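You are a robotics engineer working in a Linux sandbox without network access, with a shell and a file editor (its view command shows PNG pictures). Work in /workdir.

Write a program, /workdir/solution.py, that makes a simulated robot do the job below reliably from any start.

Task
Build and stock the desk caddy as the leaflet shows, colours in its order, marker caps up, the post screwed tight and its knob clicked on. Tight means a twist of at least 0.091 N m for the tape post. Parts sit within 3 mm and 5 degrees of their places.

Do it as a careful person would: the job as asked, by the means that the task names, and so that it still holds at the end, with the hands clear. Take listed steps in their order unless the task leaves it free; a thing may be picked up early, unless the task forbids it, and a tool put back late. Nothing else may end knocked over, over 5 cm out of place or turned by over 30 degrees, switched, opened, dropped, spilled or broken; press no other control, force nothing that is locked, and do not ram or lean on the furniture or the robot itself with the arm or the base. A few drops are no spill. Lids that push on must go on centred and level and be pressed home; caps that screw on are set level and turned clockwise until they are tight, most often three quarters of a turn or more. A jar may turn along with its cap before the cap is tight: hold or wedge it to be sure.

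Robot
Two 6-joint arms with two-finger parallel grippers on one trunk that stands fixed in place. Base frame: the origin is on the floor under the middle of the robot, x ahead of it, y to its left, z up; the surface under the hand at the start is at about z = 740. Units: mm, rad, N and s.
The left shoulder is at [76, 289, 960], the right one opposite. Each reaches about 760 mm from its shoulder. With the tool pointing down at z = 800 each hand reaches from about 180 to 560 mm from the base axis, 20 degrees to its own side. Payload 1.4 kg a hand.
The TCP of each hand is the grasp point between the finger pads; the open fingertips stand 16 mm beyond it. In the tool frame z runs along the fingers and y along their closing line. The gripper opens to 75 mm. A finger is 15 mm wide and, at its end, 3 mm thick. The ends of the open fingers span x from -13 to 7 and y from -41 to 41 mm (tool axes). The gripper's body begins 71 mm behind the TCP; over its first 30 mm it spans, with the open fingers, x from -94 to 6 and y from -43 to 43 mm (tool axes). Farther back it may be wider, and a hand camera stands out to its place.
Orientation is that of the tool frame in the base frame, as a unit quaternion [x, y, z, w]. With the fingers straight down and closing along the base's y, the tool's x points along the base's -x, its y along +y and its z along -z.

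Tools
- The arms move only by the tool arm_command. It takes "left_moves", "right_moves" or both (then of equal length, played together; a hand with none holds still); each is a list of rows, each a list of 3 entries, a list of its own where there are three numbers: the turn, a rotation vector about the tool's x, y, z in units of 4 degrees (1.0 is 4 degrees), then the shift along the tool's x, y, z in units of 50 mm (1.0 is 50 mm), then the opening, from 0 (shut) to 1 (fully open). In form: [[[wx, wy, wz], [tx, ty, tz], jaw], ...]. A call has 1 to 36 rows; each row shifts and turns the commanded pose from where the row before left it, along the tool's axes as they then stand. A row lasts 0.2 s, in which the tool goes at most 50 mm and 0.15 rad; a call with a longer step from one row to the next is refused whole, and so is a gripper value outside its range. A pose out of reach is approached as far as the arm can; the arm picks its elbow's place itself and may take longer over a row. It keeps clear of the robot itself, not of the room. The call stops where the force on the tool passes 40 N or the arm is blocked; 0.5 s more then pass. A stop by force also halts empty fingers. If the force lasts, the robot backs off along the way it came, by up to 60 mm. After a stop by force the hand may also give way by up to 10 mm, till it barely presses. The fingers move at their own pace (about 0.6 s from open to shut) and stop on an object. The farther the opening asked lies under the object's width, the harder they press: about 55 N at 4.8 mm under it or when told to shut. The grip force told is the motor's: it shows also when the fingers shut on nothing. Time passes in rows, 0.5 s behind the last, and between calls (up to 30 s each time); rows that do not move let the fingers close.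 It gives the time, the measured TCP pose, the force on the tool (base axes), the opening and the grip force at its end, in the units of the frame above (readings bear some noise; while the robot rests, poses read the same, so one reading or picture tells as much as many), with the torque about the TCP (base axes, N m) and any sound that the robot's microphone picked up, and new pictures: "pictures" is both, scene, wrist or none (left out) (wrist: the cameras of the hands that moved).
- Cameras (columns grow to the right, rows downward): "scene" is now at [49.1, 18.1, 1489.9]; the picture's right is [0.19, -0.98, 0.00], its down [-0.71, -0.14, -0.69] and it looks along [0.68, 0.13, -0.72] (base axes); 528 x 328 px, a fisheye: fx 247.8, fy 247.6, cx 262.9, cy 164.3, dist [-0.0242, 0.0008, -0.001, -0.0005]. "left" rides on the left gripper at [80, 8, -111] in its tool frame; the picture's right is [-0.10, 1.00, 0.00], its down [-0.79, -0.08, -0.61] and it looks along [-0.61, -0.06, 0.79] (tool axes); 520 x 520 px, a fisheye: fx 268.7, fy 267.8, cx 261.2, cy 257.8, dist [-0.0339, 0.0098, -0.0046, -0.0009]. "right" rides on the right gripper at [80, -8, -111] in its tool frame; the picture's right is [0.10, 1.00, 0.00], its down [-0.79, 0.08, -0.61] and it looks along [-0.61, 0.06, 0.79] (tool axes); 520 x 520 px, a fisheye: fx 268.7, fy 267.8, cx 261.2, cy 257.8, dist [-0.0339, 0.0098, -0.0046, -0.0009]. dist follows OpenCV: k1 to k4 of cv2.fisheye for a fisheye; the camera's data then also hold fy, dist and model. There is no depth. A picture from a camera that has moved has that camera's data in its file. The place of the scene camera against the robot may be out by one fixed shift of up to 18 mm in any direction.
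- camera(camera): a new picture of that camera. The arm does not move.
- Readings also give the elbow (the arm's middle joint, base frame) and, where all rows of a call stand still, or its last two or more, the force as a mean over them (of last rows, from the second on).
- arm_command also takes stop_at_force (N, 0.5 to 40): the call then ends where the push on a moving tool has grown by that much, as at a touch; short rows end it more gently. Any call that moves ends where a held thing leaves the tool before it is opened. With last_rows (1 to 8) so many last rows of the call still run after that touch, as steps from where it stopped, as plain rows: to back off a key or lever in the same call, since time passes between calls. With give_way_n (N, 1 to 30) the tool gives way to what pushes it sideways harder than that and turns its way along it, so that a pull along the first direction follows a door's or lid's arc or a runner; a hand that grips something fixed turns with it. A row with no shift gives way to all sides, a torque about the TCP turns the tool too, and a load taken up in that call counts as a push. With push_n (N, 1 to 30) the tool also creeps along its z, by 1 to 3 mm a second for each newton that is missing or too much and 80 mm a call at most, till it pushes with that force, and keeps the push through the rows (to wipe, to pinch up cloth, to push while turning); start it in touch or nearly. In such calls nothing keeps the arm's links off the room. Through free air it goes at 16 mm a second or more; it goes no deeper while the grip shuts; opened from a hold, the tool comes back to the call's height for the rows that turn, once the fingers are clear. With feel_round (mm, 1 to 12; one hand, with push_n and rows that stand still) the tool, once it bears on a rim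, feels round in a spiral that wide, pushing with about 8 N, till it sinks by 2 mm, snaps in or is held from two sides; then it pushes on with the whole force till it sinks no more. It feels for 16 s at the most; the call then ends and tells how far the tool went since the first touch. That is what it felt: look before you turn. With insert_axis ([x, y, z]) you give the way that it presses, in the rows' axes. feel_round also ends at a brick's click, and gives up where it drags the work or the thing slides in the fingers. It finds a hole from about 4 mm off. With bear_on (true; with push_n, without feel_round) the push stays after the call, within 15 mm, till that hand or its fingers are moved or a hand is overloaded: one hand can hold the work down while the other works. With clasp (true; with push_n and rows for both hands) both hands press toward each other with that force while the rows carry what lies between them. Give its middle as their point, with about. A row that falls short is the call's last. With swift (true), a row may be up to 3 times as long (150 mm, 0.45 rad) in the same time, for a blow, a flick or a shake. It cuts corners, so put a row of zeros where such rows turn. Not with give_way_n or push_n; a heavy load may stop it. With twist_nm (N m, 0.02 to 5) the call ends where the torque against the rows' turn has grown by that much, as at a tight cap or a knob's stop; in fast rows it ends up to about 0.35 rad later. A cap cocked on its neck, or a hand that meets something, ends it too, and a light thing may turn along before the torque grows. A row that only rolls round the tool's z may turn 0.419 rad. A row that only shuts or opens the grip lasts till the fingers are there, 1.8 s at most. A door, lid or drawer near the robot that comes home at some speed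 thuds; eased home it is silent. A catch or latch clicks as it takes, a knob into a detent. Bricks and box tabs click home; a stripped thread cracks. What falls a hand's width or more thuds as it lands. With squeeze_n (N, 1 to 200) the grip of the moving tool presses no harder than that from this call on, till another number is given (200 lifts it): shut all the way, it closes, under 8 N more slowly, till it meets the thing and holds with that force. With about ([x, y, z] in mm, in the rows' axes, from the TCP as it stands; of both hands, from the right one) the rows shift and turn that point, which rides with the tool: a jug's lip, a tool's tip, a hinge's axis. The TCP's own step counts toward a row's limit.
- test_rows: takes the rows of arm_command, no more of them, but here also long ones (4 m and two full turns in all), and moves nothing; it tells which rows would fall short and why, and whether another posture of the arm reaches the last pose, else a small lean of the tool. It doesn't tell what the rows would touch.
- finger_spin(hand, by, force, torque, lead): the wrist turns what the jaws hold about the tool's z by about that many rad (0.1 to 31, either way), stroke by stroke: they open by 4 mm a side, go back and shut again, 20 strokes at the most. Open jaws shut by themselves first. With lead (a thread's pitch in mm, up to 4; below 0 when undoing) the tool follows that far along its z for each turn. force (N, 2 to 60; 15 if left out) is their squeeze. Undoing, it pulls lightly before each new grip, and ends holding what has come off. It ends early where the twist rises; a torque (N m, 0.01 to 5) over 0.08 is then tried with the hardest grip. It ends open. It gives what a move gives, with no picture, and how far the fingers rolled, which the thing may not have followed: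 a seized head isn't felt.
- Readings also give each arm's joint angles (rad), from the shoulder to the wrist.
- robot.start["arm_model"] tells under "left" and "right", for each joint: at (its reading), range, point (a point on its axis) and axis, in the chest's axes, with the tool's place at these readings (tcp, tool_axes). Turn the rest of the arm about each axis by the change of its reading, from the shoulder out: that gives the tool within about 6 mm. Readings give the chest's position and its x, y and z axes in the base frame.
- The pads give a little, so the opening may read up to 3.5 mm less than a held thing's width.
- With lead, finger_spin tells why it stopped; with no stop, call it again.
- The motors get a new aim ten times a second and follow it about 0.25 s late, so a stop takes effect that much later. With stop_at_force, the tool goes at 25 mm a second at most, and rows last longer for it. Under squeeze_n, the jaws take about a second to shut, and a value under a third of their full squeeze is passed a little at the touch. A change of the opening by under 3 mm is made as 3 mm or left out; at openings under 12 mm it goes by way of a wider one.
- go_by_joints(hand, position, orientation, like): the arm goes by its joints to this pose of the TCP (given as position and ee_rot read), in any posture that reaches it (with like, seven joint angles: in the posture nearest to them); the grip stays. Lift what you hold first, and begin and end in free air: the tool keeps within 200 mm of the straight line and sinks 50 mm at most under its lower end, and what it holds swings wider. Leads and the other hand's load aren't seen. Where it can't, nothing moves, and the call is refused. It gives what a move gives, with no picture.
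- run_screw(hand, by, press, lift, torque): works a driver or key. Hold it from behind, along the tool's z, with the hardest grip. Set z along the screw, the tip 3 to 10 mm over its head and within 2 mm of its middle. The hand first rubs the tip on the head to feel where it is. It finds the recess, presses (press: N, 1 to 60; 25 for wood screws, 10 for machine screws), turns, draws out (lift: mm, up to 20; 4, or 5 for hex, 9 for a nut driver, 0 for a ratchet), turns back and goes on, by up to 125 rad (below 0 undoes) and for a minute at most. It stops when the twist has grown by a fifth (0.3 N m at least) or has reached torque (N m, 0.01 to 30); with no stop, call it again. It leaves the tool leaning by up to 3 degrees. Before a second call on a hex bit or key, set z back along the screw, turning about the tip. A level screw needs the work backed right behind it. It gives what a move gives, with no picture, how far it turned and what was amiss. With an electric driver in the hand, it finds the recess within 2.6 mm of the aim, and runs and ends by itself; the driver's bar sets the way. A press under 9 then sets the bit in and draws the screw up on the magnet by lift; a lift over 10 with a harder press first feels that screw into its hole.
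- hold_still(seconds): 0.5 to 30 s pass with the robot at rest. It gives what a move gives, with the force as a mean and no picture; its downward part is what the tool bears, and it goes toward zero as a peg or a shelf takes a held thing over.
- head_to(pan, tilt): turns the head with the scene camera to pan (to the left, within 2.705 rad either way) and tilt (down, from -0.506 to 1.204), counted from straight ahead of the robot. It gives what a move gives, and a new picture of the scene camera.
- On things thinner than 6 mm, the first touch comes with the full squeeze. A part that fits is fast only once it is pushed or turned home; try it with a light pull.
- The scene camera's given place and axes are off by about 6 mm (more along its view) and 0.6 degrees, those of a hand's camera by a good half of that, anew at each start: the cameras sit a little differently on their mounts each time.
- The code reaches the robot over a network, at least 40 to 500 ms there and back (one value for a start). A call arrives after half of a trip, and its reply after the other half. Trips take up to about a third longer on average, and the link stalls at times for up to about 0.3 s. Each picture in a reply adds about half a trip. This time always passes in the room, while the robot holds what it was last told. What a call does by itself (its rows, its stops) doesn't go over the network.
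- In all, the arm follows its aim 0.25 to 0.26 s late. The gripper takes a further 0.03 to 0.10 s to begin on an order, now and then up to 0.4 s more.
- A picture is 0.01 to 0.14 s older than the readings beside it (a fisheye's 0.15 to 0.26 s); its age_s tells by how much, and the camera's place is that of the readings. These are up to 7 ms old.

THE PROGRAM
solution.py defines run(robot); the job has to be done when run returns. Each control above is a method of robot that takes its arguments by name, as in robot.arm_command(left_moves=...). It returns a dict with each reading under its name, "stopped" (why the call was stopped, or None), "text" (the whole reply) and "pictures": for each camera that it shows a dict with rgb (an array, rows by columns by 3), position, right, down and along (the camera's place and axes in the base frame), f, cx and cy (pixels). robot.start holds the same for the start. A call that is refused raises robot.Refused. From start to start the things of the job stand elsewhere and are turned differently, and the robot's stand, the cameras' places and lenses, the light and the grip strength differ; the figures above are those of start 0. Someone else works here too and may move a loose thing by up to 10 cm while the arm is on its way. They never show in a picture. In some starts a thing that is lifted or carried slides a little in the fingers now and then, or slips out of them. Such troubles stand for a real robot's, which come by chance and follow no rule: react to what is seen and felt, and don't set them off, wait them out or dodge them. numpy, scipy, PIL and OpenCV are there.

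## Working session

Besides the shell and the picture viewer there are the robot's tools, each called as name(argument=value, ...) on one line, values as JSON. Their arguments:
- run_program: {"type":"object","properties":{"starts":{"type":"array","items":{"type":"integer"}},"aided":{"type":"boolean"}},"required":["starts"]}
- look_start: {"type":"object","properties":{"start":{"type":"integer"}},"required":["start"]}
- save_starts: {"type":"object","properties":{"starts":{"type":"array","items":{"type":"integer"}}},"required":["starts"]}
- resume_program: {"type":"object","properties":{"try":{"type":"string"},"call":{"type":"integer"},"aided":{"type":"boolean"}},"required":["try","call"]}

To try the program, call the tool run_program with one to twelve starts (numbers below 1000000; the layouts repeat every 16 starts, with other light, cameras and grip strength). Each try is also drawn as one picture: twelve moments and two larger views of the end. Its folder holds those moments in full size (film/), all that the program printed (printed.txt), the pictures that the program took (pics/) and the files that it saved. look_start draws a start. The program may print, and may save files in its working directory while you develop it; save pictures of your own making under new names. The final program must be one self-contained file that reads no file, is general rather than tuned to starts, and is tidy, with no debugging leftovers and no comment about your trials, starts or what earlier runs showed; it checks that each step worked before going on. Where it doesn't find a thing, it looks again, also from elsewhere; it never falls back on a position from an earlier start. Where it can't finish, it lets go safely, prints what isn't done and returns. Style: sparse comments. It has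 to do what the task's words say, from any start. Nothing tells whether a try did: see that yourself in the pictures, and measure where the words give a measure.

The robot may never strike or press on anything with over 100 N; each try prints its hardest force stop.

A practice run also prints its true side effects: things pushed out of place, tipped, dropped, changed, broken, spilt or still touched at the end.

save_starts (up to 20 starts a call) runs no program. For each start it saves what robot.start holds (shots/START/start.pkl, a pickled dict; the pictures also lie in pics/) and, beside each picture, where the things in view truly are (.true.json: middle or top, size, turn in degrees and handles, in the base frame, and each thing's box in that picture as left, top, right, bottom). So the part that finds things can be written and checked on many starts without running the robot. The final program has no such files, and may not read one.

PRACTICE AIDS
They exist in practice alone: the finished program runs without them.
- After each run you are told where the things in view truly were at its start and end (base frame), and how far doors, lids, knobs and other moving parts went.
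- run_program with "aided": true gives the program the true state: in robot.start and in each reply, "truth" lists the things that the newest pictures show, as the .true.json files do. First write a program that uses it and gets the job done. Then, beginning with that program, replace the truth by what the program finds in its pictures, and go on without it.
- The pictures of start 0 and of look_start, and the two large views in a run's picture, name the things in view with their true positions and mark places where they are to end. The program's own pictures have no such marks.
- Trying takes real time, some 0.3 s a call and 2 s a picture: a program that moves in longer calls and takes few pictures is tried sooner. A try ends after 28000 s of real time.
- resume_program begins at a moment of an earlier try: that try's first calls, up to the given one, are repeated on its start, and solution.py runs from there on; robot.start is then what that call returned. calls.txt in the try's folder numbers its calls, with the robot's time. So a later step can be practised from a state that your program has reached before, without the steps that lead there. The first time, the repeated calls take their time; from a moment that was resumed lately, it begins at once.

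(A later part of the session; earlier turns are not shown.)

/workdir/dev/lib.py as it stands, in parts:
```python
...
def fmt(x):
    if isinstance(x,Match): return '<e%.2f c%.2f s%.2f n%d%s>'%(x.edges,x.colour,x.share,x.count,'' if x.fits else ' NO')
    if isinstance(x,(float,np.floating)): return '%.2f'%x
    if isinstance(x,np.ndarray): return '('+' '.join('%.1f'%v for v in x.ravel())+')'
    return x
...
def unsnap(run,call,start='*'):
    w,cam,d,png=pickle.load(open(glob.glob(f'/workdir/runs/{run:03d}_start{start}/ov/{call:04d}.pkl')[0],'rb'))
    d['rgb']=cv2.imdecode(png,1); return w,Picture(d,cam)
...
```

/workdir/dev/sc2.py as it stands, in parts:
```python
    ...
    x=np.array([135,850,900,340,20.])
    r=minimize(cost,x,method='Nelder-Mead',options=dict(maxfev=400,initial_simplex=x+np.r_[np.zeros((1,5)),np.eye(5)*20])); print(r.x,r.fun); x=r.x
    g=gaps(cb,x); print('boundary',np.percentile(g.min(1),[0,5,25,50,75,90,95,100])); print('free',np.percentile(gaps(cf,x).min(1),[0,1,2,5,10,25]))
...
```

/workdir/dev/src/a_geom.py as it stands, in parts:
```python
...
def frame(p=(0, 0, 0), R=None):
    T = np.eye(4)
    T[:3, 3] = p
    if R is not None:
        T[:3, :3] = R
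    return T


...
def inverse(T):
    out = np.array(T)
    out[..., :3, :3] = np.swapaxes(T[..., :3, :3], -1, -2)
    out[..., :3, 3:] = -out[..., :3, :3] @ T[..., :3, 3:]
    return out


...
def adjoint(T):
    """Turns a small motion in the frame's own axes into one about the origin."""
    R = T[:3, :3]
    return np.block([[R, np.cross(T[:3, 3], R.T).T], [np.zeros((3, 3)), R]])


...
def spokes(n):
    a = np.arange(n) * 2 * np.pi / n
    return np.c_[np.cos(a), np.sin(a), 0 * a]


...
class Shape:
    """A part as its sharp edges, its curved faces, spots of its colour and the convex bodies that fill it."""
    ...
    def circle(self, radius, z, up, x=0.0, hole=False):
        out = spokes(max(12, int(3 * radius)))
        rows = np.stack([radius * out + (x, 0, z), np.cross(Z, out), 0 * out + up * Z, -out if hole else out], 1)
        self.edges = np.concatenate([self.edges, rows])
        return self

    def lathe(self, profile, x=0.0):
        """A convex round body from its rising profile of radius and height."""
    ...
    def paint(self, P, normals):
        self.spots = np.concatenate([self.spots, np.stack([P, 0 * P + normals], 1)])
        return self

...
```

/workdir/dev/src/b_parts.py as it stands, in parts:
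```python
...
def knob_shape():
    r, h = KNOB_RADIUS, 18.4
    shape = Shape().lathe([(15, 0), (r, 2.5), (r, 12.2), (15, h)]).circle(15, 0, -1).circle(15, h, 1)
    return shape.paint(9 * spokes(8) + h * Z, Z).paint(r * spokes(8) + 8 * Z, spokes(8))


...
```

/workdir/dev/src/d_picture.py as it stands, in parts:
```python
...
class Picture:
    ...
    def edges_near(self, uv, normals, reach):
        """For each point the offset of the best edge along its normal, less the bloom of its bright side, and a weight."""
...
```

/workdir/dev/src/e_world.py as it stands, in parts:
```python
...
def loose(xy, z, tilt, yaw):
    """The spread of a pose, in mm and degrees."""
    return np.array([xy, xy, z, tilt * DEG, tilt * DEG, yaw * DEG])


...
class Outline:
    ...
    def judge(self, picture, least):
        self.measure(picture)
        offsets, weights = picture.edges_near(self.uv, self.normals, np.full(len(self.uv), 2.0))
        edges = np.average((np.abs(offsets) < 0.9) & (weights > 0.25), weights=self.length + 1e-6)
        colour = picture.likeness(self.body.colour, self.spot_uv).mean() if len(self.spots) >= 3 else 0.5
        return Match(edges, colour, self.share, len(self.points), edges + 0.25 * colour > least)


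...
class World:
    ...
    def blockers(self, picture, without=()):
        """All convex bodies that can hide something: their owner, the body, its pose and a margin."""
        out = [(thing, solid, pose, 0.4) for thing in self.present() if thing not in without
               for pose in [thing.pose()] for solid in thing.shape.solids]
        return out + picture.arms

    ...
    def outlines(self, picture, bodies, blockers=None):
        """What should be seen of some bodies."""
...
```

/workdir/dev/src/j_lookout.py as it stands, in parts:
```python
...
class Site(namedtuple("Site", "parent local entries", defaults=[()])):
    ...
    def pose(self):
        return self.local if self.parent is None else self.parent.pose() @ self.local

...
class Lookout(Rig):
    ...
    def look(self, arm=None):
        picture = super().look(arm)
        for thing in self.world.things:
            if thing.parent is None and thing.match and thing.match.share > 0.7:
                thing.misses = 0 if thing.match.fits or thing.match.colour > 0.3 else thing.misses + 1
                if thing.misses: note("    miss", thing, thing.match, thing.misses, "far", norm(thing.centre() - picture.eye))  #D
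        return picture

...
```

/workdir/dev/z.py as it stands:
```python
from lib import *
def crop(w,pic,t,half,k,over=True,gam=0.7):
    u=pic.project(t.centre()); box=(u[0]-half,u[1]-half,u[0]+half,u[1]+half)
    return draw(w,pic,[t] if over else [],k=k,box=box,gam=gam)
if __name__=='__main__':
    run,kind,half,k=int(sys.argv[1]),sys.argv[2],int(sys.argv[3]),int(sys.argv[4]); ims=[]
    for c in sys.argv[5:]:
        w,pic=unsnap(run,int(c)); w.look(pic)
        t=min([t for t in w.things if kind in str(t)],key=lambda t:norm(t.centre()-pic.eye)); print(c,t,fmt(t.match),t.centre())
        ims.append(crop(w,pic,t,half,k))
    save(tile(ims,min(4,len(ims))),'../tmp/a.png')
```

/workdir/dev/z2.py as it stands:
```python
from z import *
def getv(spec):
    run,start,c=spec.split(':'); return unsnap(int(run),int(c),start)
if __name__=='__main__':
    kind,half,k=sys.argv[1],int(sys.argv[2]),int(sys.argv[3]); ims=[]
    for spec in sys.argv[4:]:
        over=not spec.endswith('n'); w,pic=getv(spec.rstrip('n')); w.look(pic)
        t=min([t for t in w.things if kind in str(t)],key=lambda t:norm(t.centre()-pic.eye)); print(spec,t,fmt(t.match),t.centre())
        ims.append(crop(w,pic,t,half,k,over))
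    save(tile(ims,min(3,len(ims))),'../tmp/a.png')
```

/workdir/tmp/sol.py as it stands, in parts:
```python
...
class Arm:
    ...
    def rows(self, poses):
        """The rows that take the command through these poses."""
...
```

```bash
cd /workdir/dev; cat src/e_world.py
```

```text
# ---------------------------------------------------------------- the estimate of all poses


def loose(xy, z, tilt, yaw):
    """The spread of a pose, in mm and degrees."""
    return np.array([xy, xy, z, tilt * DEG, tilt * DEG, yaw * DEG])


Match = namedtuple("Match", "edges colour share count fits")
SWELL = 0.25  # by how many pixels a whole outline may look too fat or too thin


class Body:
    """Something with a pose relative to its parent (the room, if there is none)."""

    def __init__(self, world, kind, colour=None, parent=None, local=None, spread=None):
        self.world, self.kind, self.colour = world, kind, colour
        self.parent, self.local = parent, np.eye(4) if local is None else local
        self.at = None if spread is None else world.enrol(self, spread)
        self.known, self.misses, self.match = local is not None, 0, None

    def __str__(self):
        return f"{self.colour} {self.kind}" if self.kind in ("roll", "memo", "marker") else self.kind

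    @property
    def shape(self):
        return SHAPES[self.kind]

    def pose(self):
        return self.local if self.parent is None else self.parent.pose() @ self.local

    def centre(self):
        return apply(self.pose(), self.shape.centre)

    def lowest(self):
        return apply(self.pose(), self.shape.points)[:, 2].min()

    def jacobian(self):
        """How the body moves about the origin with each figure of the estimate."""
        J = np.zeros((6, len(self.world.covariance))) if self.parent is None else self.parent.jacobian()
        if self.at is not None:
            J[:, self.at] += adjoint(frame(self.pose()[:3, 3], None if self.parent is None else self.parent.pose()[:3, :3]))
        return J

    def nudge(self, d):
        self.local = frame(self.local[:3, 3] + d[:3], rot(d[3:], 1.0) @ self.local[:3, :3])

    def put(self, parent, local, spread):
        self.parent, self.local, self.known, self.misses = parent, local, True, 0
        self.world.forget(self.at, 0.0, spread)

    def loosen(self, spread, about=None):
        """Allows for a motion against the parent, about the body's origin or about a point in the parent's axes."""
        root = adjoint(frame(np.zeros(3) if about is None else about - self.local[:3, 3])) * spread
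        self.world.covariance[self.at, self.at] += root @ root.T
        return root @ root.T

    def root(self):
        return self.parent.root() if isinstance(self.parent, Body) else self

    def family(self):
        return [self] + [b for child in self.world.things if child.parent is self for b in child.family()]


class Outline:
    """The edges and colour spots of a body that one picture should show."""

    def __init__(self, body, picture, pose=None):
        self.body, pose = body, body.pose() if pose is None else pose
        eye = apply(inverse(pose), picture.eye)
        stride = max(1, int(norm(eye - body.shape.centre) / 300))
        self.points, self.directions, self.outward = body.shape.contour(eye)[::stride].swapaxes(0, 1)
        self.spots = body.shape.facing_spots(eye)

    def measure(self, picture, pose=None):
        pose = self.body.pose() if pose is None else pose
        W = apply(pose, self.points)
        self.uv, self.flow = picture.flow(W)
        along = picture.project(W + 0.5 * self.directions @ pose[:3, :3].T) - self.uv
        self.normals = unit(along)[:, ::-1] * (-1, 1)
        self.length = np.minimum(2.5 * norm(along), 1)
        self.rows = np.einsum("ni,nij->nj", self.normals, self.flow)
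        self.swell = (unit(self.rows[:, :3]) * unit(self.outward @ pose[:3, :3].T)).sum(1)
        self.spot_uv, self.spot_flow = picture.flow(apply(pose, self.spots))
        return self

    def judge(self, picture, least):
        self.measure(picture)
        offsets, weights = picture.edges_near(self.uv, self.normals, np.full(len(self.uv), 2.0))
        edges = np.average((np.abs(offsets) < 0.9) & (weights > 0.25), weights=self.length + 1e-6)
        colour = picture.likeness(self.body.colour, self.spot_uv).mean() if len(self.spots) >= 3 else 0.5
        return Match(edges, colour, self.share, len(self.points), edges + 0.25 * colour > least)


def climb(views, covariance, rng):
    """The small motion, within a spread, that best lays outlines on their pictures; and how well edges and colours agree."""
    values, vectors = np.linalg.eigh(covariance)
    root, lines = vectors * np.sqrt(np.maximum(values, 0)), []
    for picture, outlines in views:
        uv, flow, normals = (np.concatenate([getattr(o, name) for o in outlines]) for name in ("uv", "flow", "normals"))
        some = rng.permutation(len(uv))[:260 // len(views)]
        lines.append((picture, uv[some], flow[some] @ root, normals[some]))
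    spots = [(picture, o.body.colour, o.spot_uv, o.spot_flow @ root) for picture, outlines in views for o in outlines if len(o.spots)]
    count, flow = sum(len(s[2]) for s in spots) + 1e-9, np.concatenate([line[2] for line in lines])

    def evidence(z):
        def moved(uv, flow):
            return uv + (z @ flow.reshape(-1, 6).T).reshape(len(z), -1, 2)
        edges = sum(picture.ridge_at(moved(uv, f), normals).sum(1) for picture, uv, f, normals in lines)
        colour = sum(picture.likeness(c, moved(uv, f)).sum(1) for picture, c, uv, f in spots)
        return edges / len(flow), np.zeros(len(z)) + colour / count

    def merit(z):
        return np.dot((1, 0.4), evidence(z)) - 0.003 * (z * z).sum(1)

    gains, axes = np.linalg.eigh(np.einsum("nij,nik->jk", flow, flow) / len(flow))
    pixels = np.sqrt(np.maximum(gains, 1e-9))
    z = 1.3 * rng.normal(size=(int(np.clip(30 * np.prod(1 + pixels / 2), 100, 6000)), 6))
    z[0] = 0
    z = z[np.argsort(-merit(z))[:4 + len(z) // 250]]
    for step in np.geomspace(2.5, 0.35, 14):
        tries = z[:, None] + (rng.normal(size=(len(z), 14, 6)) * np.minimum(step / pixels, 0.5) * 0.7) @ axes.T
        tries[:, 0] = z
        merits = merit(tries.reshape(-1, 6)).reshape(len(z), -1)
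        z = tries[np.arange(len(z)), merits.argmax(1)]
    z = z[merits.max(1).argmax()]
    return (root @ z, *np.ravel(evidence(z[None])))


class World:
    """A Kalman filter over the errors of the arms and cameras and the poses of all things, fed by edges."""

    def __init__(self):
        self.covariance, self.members = np.zeros((0, 0)), []
        self.things, self.arms, self.back_wall = [], [], np.inf
        self.rng = np.random.default_rng(0)

    def enrol(self, member, spread):
        at = slice(len(self.covariance), len(self.covariance) + len(spread))
        self.covariance = block_diag(self.covariance, np.diag(np.square(spread)))
        self.members.append(member)
        return at

    def forget(self, at, kept, spread):
        self.covariance[at] *= np.reshape(kept, (-1, 1))
        self.covariance[:, at] *= kept
        self.covariance[at, at] += np.diag(np.square(spread))

    def shift(self, change):
        for member in self.members:
            member.nudge(change[member.at])

    def add(self, kind, colour, parent=None, local=None, spread=loose(1, 1, 1, 1)):
        self.things.append(Body(self, kind, colour, parent, local, spread))
        return self.things[-1]

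    def present(self):
        return [thing for thing in self.things if thing.known and thing.root().known]

    def blockers(self, picture, without=()):
        """All convex bodies that can hide something: their owner, the body, its pose and a margin."""
        out = [(thing, solid, pose, 0.4) for thing in self.present() if thing not in without
               for pose in [thing.pose()] for solid in thing.shape.solids]
        return out + picture.arms

    def visible(self, picture, W, owners, blockers):
        seen = picture.covers(picture.project(W))
        sight, distance = unit(W - picture.eye), norm(W - picture.eye)
        for owner, solid, pose, grow in blockers:
            to = apply(pose, solid.centre) - picture.eye
            reach = solid.radius + 2 * grow
            cone = np.sqrt(to @ to - reach ** 2) if to @ to > reach ** 2 else -np.inf
            near = np.flatnonzero(seen & (sight @ to > cone) & (distance > norm(to) - reach))
            if len(near):
                back = inverse(pose)
                margin = np.where(owners[near] == id(owner), -0.3, grow)[:, None]
                seen[near] &= ~solid.hides(apply(back, picture.eye), apply(back, W[near]), margin)
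        return seen

    def outlines(self, picture, bodies, blockers=None):
        """What should be seen of some bodies."""
        outlines = [Outline(body, picture) for body in bodies]
        if not outlines:
            return []
        sets = [apply(o.body.pose(), np.r_[o.points, o.spots]) for o in outlines]
        owners = np.concatenate([np.full(len(P), id(o.body)) for P, o in zip(sets, outlines)])
        seen = self.visible(picture, np.concatenate(sets), owners, self.blockers(picture) if blockers is None else blockers)
        for o, keep in zip(outlines, np.split(seen, np.cumsum([len(P) for P in sets]))):
            n = len(o.points)
            o.share = keep[:n].sum() / max(n, 1)
            o.points, o.directions, o.outward, o.spots = o.points[keep[:n]], o.directions[keep[:n]], o.outward[keep[:n]], o.spots[keep[n:]]
        return [o.measure(picture) for o in outlines if len(o.points) >= 6]

    def relative(self, picture, outlines):
        camera = picture.camera.jacobian()
        return np.concatenate([o.body.jacobian() - camera for o in outlines])

    def blur(self, outlines, reference):
        """How many pixels each outline may be off against a camera or another body."""
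        J = reference.jacobian()
        S = [o.body.jacobian() - J for o in outlines]
        return np.array([np.sqrt(abs(np.mean(((o.rows @ (s @ self.covariance @ s.T)) * o.rows).sum(1)))) for o, s in zip(outlines, S)])

    def rough_fit(self, picture, outlines):
        """Lays outlines on the picture as one rigid group with the first; returns the change of the estimate."""
        S = self.relative(picture, outlines[:1])
        spread = S @ self.covariance @ S.T
        move = climb([(picture, outlines)], spread, self.rng)[0]
        change = self.covariance @ S.T @ np.linalg.lstsq(spread, move, rcond=1e-14)[0]
        self.shift(change)
        picture.aim()
        return change

    def fine_fit(self, picture, outlines, change, reaches):
        """Fits outlines to their nearest edges; returns the change of the estimate and its new covariance."""
        S = self.relative(picture, outlines)
        cross = self.covariance @ S.T
        about = [adjoint(frame(apply(o.body.pose(), o.points.mean(0)))) * np.r_[[1] * 3, [0.5 / o.body.shape.radius] * 3]
                 * norm(o.body.centre() - picture.eye) / 2000 for o in outlines]
        slack = block_diag(*[a @ a.T for a in about])
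        total = S @ cross + slack
        splits = np.cumsum([len(o.points) for o in outlines])[:-1]
        for reach in reaches:
            uv, normals = np.concatenate([o.measure(picture).uv for o in outlines]), np.concatenate([o.normals for o in outlines])
            found = picture.edges_near(uv, normals, np.full(len(uv), reach))
            offsets, weights = (np.split(a, splits) for a in found)
            step = np.zeros((len(outlines), 6))
            for _ in range(3):
                A, b = [], []
                for o, d, w, s in zip(outlines, offsets, weights, step):
                    w = 3.0 * w * o.length / (1 + ((d - o.rows @ s) / (0.3 * reach)) ** 2) ** 2
                    weighted = o.rows.T * w - np.outer(o.rows.T @ (w * o.swell), w * o.swell) / (w @ o.swell ** 2 + SWELL ** -2)
                    A.append(weighted @ o.rows)
                    b.append(weighted @ d)
                A = block_diag(*A)
                gain = np.linalg.inv(np.eye(len(A)) + A @ total)
                pull = gain @ (np.concatenate(b) + A @ S @ change)
                step = (total @ pull - S @ change).reshape(-1, 6)
            self.shift(cross @ pull - change)
            change = cross @ pull
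            picture.aim()
        covariance = self.covariance - cross @ gain @ A @ cross.T
        return change, (covariance + covariance.T) / 2

    def fit(self, picture, outlines, rough, least=0.48):
        """Takes in what a picture tells of those outlines that it bears out."""
        bodies, change = [o.body for o in outlines], np.zeros(len(self.covariance))
        if rough:
            change = self.rough_fit(picture, outlines)
            outlines = self.outlines(picture, bodies)
        good, reaches = outlines, (3.5, 2.5, 2, 2)
        while good:
            change, covariance = self.fine_fit(picture, good, change, reaches)
            for o in outlines:
                o.body.match = o.judge(picture, least)
            kept = [o for o in good if o.body.match.fits]
            if len(kept) == len(good):
                self.covariance = covariance
                return True
            good, reaches = kept, (2.5, 2)
        self.shift(-change)
        picture.aim()
        return False

    def look(self, picture):
        """Updates the estimate from a picture; each thing's match then tells how well it was seen there."""
        fingers = [finger for arm in self.arms if arm.camera is picture.camera and not arm.held and arm.width > 25 for finger in arm.fingers]
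        for body in self.things + fingers:
            body.match = None
        picture.arms = [entry for arm in self.arms for entry in arm.blockers(picture)]
        waiting = self.present() + fingers
        outlines = self.outlines(picture, waiting)
        while outlines:
            blur = self.blur(outlines, picture.camera)
            first = np.argmax([np.sqrt(len(o.points)) / max(b, 1) for o, b in zip(outlines, blur)])
            outlines.insert(0, outlines.pop(first))
            carrier = outlines[0].body.root().parent
            close = self.blur(outlines, outlines[0].body) < (2.5 if blur[first] > 1.2 else 1.2)
            group = [o for o, near in zip(outlines, close) if near and o.body.root().parent is carrier]
            self.fit(picture, group, blur[first] > 1.2)
            waiting = [o.body for o in outlines if o not in group]
            outlines = self.outlines(picture, waiting)

    def seek(self, picture, body, spread, about=None):
        """Looks for a body in a wider spread, which is taken back if it is not there either."""
        added = body.loosen(spread, about)
        outlines = self.outlines(picture, [part for part in body.family() if part.known])
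        if not (outlines and self.fit(picture, outlines, True, 0.68)):
            self.covariance[body.at, body.at] -= added
```

```bash
cd /workdir/dev; cat kfit.py; grep -n "plan knob" ../runs/03[5-8]_start*/log.txt | cut -c9-130; grep -h -A12 "plan knob" ../runs/038_start*/log.txt | grep -E "sight knob|held" | cut -c1-90
```

```text
from dv import *
import kin
from scipy.optimize import least_squares
def mount(h):
    s=1 if h=='left' else -1
    return None
def load(run):
    vs,T=views(run); Ts,G,D=pickle.load(open(f'/workdir/tmp/ba_{run}.pkl','rb'))
    out={}
    for h in ('left','right'):
        I=[i for i,v in enumerate(vs) if v.hand==h]
        Ms=[inverse(frame(*kin.pose(vs[i].reply,h)))@vs[i].T0 for i in I]
        M=frame(np.mean([m[:3,3] for m in Ms],0),Rotation.from_matrix([m[:3,:3] for m in Ms]).mean().as_matrix())
        print(h,M[:3].round(4).tolist(),np.std([twist(inverse(M)@m) for m in Ms],0)*[1,1,1,57,57,57])
        Q=[]
        for i in I:
            t=vs[i].T0@inverse(M); Q.append(kin.ik(h,t[:3,3],t[:3,:3])[0])
        out[h]=(M,np.array(Q),[Ts[i] for i in I],[vs[i] for i in I])
    return out
def grav(h,q):
    p,R,J,P=kin.fk(h,q,True)
    masses=[((P[1]+P[2])/2,1.3,2),((P[2]+P[3])/2,1.0,3),(P[3]*.5+P[4]*.5,0.45,4),(P[4],0.4,5),(P[4]+R@[5,0,70],0.7,6)]
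    t=np.zeros(6)
    for c,m,n in masses:
        for j in range(n): t[j]+=J[3:,j]@np.cross((c-P[j])/1000,[0,0,-9.81*m])
    return t
if __name__=='__main__':
  for run in ('008_start6','008_start0'):
    for h,(M,Q,Ts,vs) in load(run).items():
        G=np.array([grav(h,q) for q in Q]); dq=np.sign(np.diff(Q,axis=0,prepend=Q[:1]))
        def res(x,mode):
            out=[]
            for q,g,s,T in zip(Q,G,dq,Ts):
                qq=q+x[:6]+(x[12:18]*g if mode>0 else 0)+(x[18:24]*s if mode==2 else 0)+(x[18:24]*np.sign(g)*(np.abs(g)>0.02) if mode==3 else 0)+(x[18:24]*(q-Q.mean(0)) if mode==4 else 0)
                P=frame(*kin.fk(h,qq)); 
                e=twist(inverse(P)@T@inverse(M@motion(x[6:12])))
                out.append(e*[1,1,1,200,200,200])
            return np.array(out)
        print('raw',res(np.zeros(24),0).mean(0)*[1,1,1,.286,.286,.286],res(np.zeros(24),0).std(0)*[1,1,1,.286,.286,.286])
        for mode in range(5):
            r=least_squares(lambda x:np.r_[res(x,mode).ravel(),x*np.r_[[10]*6,[.1]*3,[50]*3,[5]*12]],np.zeros(24),loss='soft_l1')
            print(mode,'res',res(r.x,mode).std(0)*[1,1,1,.286,.286,.286],'off',r.x[:6]/DEG,'mount',r.x[6:9],r.x[9:12]/DEG,'c',r.x[12:18]/DEG,r.x[18:]/DEG if mode>1 else '')
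035_start10/log.txt:348:[658] plan knob left 1.61 lean 20.00 (-2.4 0.0 20.1) None
035_start13/log.txt:381:[595] plan knob right 1.96 lean 0.00 (0.0 0.0 18.5) None
035_start5/log.txt:319:[522] plan knob right 1.90 lean 10.00 (1.2 0.0 18.4) None
035_start9/log.txt:318:[613] plan knob right 1.49 lean 30.00 (-3.5 0.0 19.6) None
036_start108/log.txt:356:[631] plan knob right 1.79 lean 20.00 (2.4 0.0 18.1) None
036_start11/log.txt:338:[613] plan knob right 1.48 lean 45.00 (-4.9 0.0 16.4) None
036_start11/log.txt:342:[631] plan knob right 1.27 lean 45.00 (-4.9 0.0 18.4) None
036_start11/log.txt:347:[651] plan knob right 1.27 lean 45.00 (-4.9 0.0 18.4) None
036_start11/log.txt:352:[671] plan knob right 1.27 lean 45.00 (-4.9 0.0 18.4) None
036_start11/log.txt:357:[691] plan knob right 1.27 lean 45.00 (-4.9 0.0 18.4) None
036_start11/log.txt:361:[709] plan knob right 1.27 lean 45.00 (-4.9 0.0 18.4) None
036_start11/log.txt:366:[729] plan knob right 1.27 lean 45.00 (-4.9 0.0 18.4) None
036_start11/log.txt:370:[747] plan knob right 1.27 lean 45.00 (-4.9 0.0 18.4) None
036_start11/log.txt:375:[765] plan knob right 1.27 lean 45.00 (-4.9 0.0 18.4) None
036_start111/log.txt:325:[598] plan knob right 1.96 lean 0.00 (0.0 0.0 18.5) None
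036_start112/log.txt:316:[591] plan knob right 1.96 lean 0.00 (0.0 0.0 18.5) None
036_start13/log.txt:336:[612] plan knob right 1.96 lean 0.00 (0.0 0.0 18.5) None
038_start50/log.txt:330:[625] plan knob right 1.98 lean 0.00 (0.0 0.0 18.5) None 
038_start52/log.txt:358:[676] plan knob right 1.93 lean 10.00 (1.2 0.0 18.4) None 
038_start54/log.txt:360:[685] plan knob right 1.74 lean 20.00 (2.4 0.0 18.1) None 
038_start54/log.txt:372:[715] plan knob right 1.08 lean 160.00 (-2.4 0.0 0.4) None HANDOVER
038_start55/log.txt:362:[664] plan knob right 1.94 lean 10.00 (1.2 0.0 18.4) None 
038_start56/log.txt:341:[639] plan knob right 1.99 lean 0.00 (0.0 0.0 18.5) None 
038_start59/log.txt:325:[601] plan knob right 1.26 lean 45.00 (-4.9 0.0 18.4) None 
038_start59/log.txt:394:[678] plan knob right 2.07 lean 48.70 (-4.1 0.1 18.7) (360.0 -200.0 740.0) 
038_start62/log.txt:343:[622] plan knob right 2.00 lean 0.00 (0.0 0.0 18.5) None 
038_start63/log.txt:343:[652] plan knob right 1.99 lean 0.00 (0.0 0.0 18.5) None 
[628]   sight knob <e0.68 c0.06 s0.85 n104>
[630]   sight knob <e0.71 c0.07 s0.83 n100>
[634]   held <e0.83 c0.00 s0.66 n77> width 36.80 (0.4 -0.0 -0.9 0.1 2.5 -0.0)
[679]   sight knob <e0.69 c0.88 s0.86 n108>
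[681]   sight knob <e0.73 c0.85 s0.86 n108>
[685]   held <e0.83 c0.92 s0.71 n89> width 36.90 (-0.7 0.0 -1.7 0.0 -0.2 0.0)
[688]   sight knob <e0.79 c0.94 s0.89 n108>
[690]   sight knob <e0.76 c0.91 s0.88 n108>
[695]   held <e0.91 c0.88 s0.73 n89> width 36.40 (-0.1 0.0 0.3 0.1 -0.4 0.0)
[718]   sight knob <e0.44 c0.50 s0.88 n108>
[720]   sight knob <e0.47 c0.50 s0.89 n108>
[724]   held <e0.37 c0.50 s0.86 n105 NO> width 36.60 (1.0 0.0 -0.3 -0.5 0.2 -0.3)
[730]   sight knob <e0.84 c0.50 s0.50 n56>
[732]   sight knob <e0.77 c0.09 s0.56 n62>
[667]   sight knob <e0.78 c0.92 s0.86 n108>
[669]   sight knob <e0.85 c0.95 s0.86 n108>
[674]   held <e0.80 c0.93 s0.71 n88> width 36.90 (0.3 -0.0 0.6 0.2 2.8 0.0)
[642]   sight knob <e0.86 c0.85 s0.85 n104>
[644]   sight knob <e0.81 c0.78 s0.84 n100>
[648]   held <e0.94 c0.81 s0.67 n78> width 36.40 (0.2 -0.1 -1.7 0.2 1.9 -0.0)
[604]   sight knob <e0.48 c0.82 s0.92 n92>
[606]   sight knob <e0.46 c0.52 s0.96 n90>
[612]   held <e0.51 c0.22 s0.86 n79> width 36.50 (2.0 0.0 0.5 -0.1 1.6 0.1)
[625]   sight knob <e0.87 c0.95 s0.85 n105>
[627]   sight knob <e0.89 c0.95 s0.84 n100>
[631]   held <e0.76 c0.92 s0.68 n80> width 36.40 (1.3 -0.0 -0.9 0.1 1.6 -0.0)
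[655]   sight knob <e0.84 c0.92 s0.85 n104>
[657]   sight knob <e0.81 c0.89 s0.84 n100>
[661]   held <e0.89 c0.88 s0.66 n76> width 36.70 (-0.2 -0.0 -1.4 -0.0 1.8 -0.0)
```

```bash
cd /workdir/dev; python z2.py knob 46 4 38:59:606n 38:59:661n 38:59:681n 38:54:720n 38:54:724n 38:62:631n 38:54:720 38:54:724 38:62:631 2>&1 | tail -9
```

```text
38:59:606n knob <e0.46 c0.52 s0.96 n90> [ 679.63 -427.81  747.58]
38:59:661n knob <e0.48 c0.27 s0.91 n80> [ 524.22 -109.53  838.45]
38:59:681n knob <e0.46 c0.07 s0.89 n82 NO> [ 357.22 -202.43  764.23]
38:54:720n knob <e0.47 c0.50 s0.89 n108> [ 394.33 -252.01  749.29]
38:54:724n knob <e0.27 c0.50 s0.75 n91 NO> [ 395.98 -251.27  776.79]
38:62:631n knob <e0.76 c0.92 s0.68 n80> [ 548.04 -316.47  773.82]
38:54:720 knob <e0.47 c0.50 s0.89 n108> [ 394.33 -252.01  749.29]
38:54:724 knob <e0.27 c0.50 s0.75 n91 NO> [ 395.98 -251.27  776.79]
38:62:631 knob <e0.76 c0.92 s0.68 n80> [ 548.04 -316.47  773.82]
```

View /workdir/tmp/a.png

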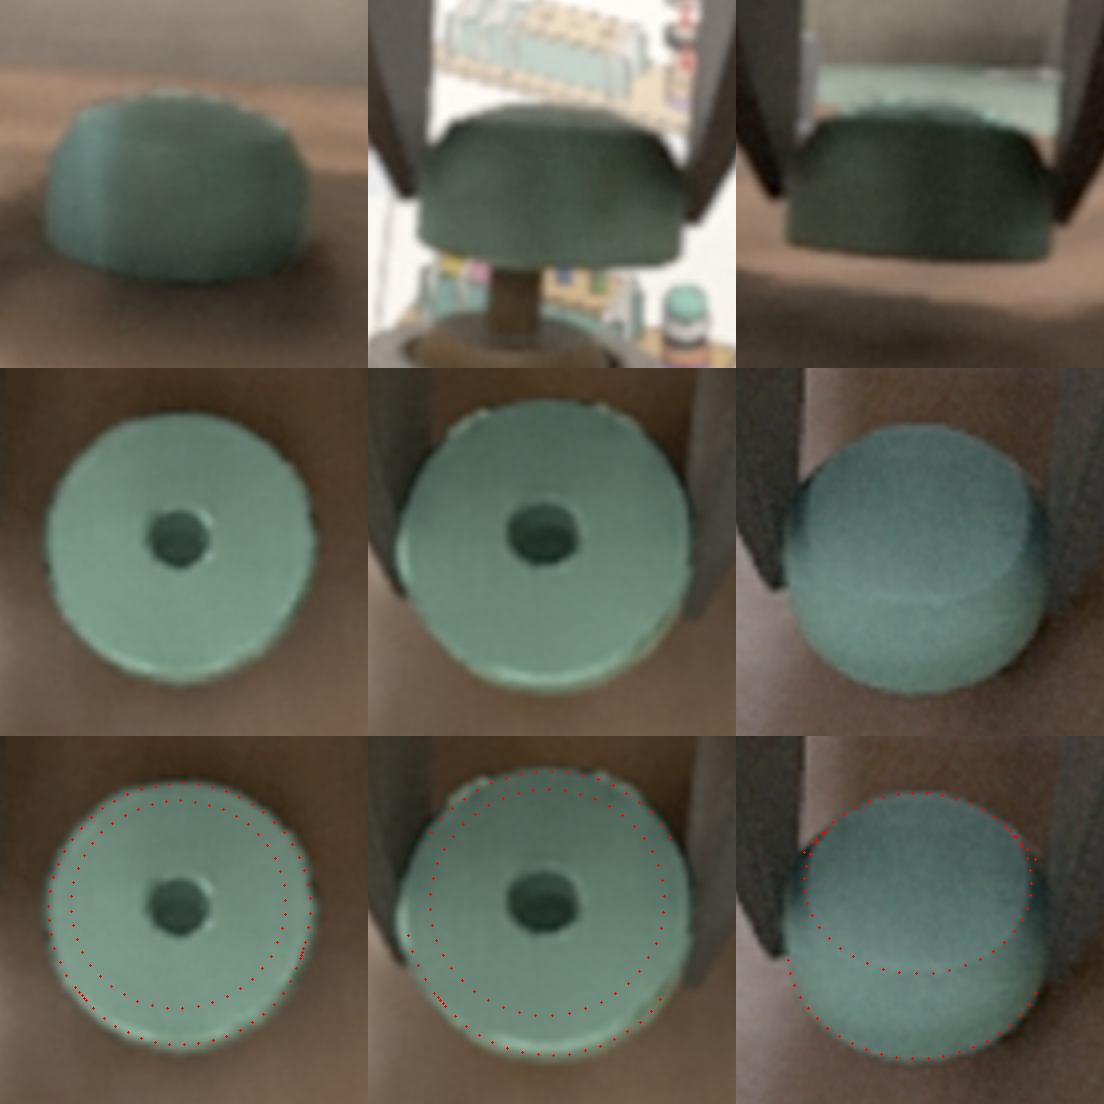

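```bash
cd /workdir/dev; export OMP_NUM_THREADS=1; cat > kn.py <<'E'
from lib import *
from scipy.optimize import minimize
specs=[(59,c) for c in(604,606,612,615,617,637,639,659,661,681)]+[(54,c) for c in(688,690,695,718,720,724)]+[(62,c) for c in(625,627,631)]+[(56,c) for c in(642,644,648)]+[(52,679),(52,681),(52,685),(55,667),(55,669),(55,674)]
V=[]
for s,c in specs:
    w,pic=unsnap(38,c,s); w.look(pic); t=[t for t in w.things if t.kind=='knob'][0]; V.append((s,c,w,pic,t,t.local.copy(),w.blockers(pic,[t])))
def shape(p):
    R,rb,z1,r2,z2,r3,z3,hole=p
    sh=Shape().lathe([(rb,0),(R,0.8),(R,z1),(r2,z2),(r3,z3)]).circle(rb,0,-1).circle(r2,z2,1).circle(hole,0,-1,hole=True)
    return sh.paint(9*spokes(8)+(z2+1.5)*Z,Z).paint(R*spokes(8)+6*Z,spokes(8))
def score(sh,verbose=False):
    SHAPES['knob']=sh; tot=[]
    for s,c,w,pic,t,L,bl in V:
        t.local=L.copy(); held=t.parent is not None; x=np.zeros(6)
        prior=np.diag(1/(loose(2,2,5,1) if held else loose(3,1.0,0.3,1))**2)
        for reach in(4,3,2,2):
            o=w.outlines(pic,[t],bl)[0]; d,wt=pic.edges_near(o.uv,o.normals,np.full(len(o.uv),float(reach)))
            T=t.pose(); J=o.rows@adjoint(frame(T[:3,3])); wt=3*wt*o.length/(1+(d/(0.4*reach))**2)**2
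            st=np.linalg.solve((J.T*wt)@J+prior,(J.T*wt)@d-prior@x); x+=st
            T=frame(T[:3,3]+st[:3],rot(st[3:],1.0)@T[:3,:3]); t.local=T if not held else inverse(t.parent.pose())@T
        o=w.outlines(pic,[t],bl)[0]; d,wt=pic.edges_near(o.uv,o.normals,np.full(len(o.uv),2.5))
        g=np.average(np.exp(-d**2/0.8)*(wt>0.25),weights=o.length+1e-6); tot.append(g-0.003*x@prior@x)
        if verbose: print(s,c,'%.2f'%g,fmt(o.judge(pic,.48)),fmt(x/loose(1,1,1,1)))
    return np.mean(tot)
if __name__=='__main__':
    print('old',score(knob_shape()))
    p0=np.array([18.5,18,10,15,16.5,6,19,4.3]); print('first',score(shape(p0)))
    r=minimize(lambda p:-score(shape(p)),p0,method='Nelder-Mead',options=dict(initial_simplex=np.r_[[p0],p0+np.diag([.3,-.5,1,.5,1,2,1,.3])],maxfev=260))
    print(r.x,-r.fun); score(shape(r.x),True)
E
timeout 560 python kn.py
```

```text
old 0.5576709827550826
first 0.5896688073295638
[18.62 18.21 10.46 14.85 17.42  5.93 19.59  4.11] 0.6297979213548155
59 604 0.56 <e0.63 c0.55 s1.00 n120> (4.1 0.5 -0.7 0.1 0.1 0.0)
59 606 0.50 <e0.61 c0.50 s1.00 n117> (4.2 0.6 -0.5 0.1 0.1 0.0)
59 612 0.57 <e0.63 c0.46 s0.91 n101> (5.2 -0.3 0.0 -0.6 -1.9 0.0)
59 615 0.49 <e0.53 c0.56 s0.91 n100> (2.5 -3.3 0.3 -2.2 -0.3 0.0)
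59 617 0.38 <e0.43 c0.50 s0.93 n102> (1.8 -2.5 0.5 -2.8 0.4 0.0)
59 637 0.45 <e0.51 c0.64 s0.92 n98> (1.5 -1.8 -0.0 0.9 1.1 -0.0)
59 639 0.47 <e0.55 c0.42 s0.93 n99> (0.9 -1.1 0.0 1.1 1.3 -0.0)
59 659 0.68 <e0.72 c0.58 s0.91 n70> (2.7 -0.4 -0.3 -0.4 3.1 0.0)
59 661 0.51 <e0.57 c0.44 s0.90 n94> (2.4 -0.5 -0.2 -0.3 3.0 -0.0)
59 681 0.63 <e0.75 c0.00 s0.92 n68> (1.0 -2.6 -0.6 4.8 3.7 -0.0)
54 688 0.66 <e0.76 c0.93 s1.00 n128> (-0.0 0.0 1.9 0.2 -0.3 -0.0)
54 690 0.65 <e0.72 c0.90 s1.00 n128> (-0.1 0.0 1.7 0.2 -0.3 -0.0)
54 695 0.76 <e0.86 c0.90 s0.84 n107> (-0.1 -0.3 2.2 -1.0 -1.0 -0.0)
54 718 0.57 <e0.65 c0.50 s1.00 n143> (-0.2 -1.1 1.1 0.0 0.1 -0.0)
54 720 0.64 <e0.77 c0.50 s1.00 n142> (-0.0 -0.6 0.2 0.1 0.1 0.0)
54 724 0.53 <e0.60 c0.50 s0.81 n116> (-0.4 -0.4 1.1 -2.5 -0.4 -0.0)
62 625 0.79 <e0.86 c0.95 s1.00 n139> (0.0 -0.5 2.1 -0.0 0.0 0.0)
62 627 0.78 <e0.87 c0.94 s1.00 n139> (0.0 -0.2 1.6 -0.1 0.1 -0.0)
62 631 0.75 <e0.82 c0.90 s0.87 n120> (0.2 0.2 1.2 1.0 -0.8 0.0)
56 642 0.75 <e0.85 c0.80 s1.00 n138> (-0.0 -0.2 1.7 -0.1 0.1 -0.0)
56 644 0.77 <e0.88 c0.84 s1.00 n138> (-0.1 -0.3 1.7 -0.3 0.2 -0.0)
56 648 0.84 <e0.90 c0.80 s0.85 n116> (0.1 -0.0 1.4 0.7 -0.6 0.0)
52 679 0.62 <e0.73 c0.88 s1.00 n132> (-0.9 -0.1 3.0 0.1 0.2 0.0)
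52 681 0.65 <e0.78 c0.85 s1.00 n132> (-0.9 -0.1 3.1 0.1 0.1 0.0)
52 685 0.73 <e0.81 c0.93 s0.85 n117> (-0.3 -0.1 2.1 0.0 -0.7 -0.0)
55 667 0.65 <e0.69 c0.92 s1.00 n133> (-0.0 -0.0 1.6 0.0 -0.2 0.0)
55 669 0.75 <e0.79 c0.94 s1.00 n139> (-0.6 -0.2 2.4 -0.0 0.2 -0.0)
55 674 0.76 <e0.87 c0.93 s0.86 n118> (0.1 -0.2 2.0 -0.3 -1.6 0.0)
```

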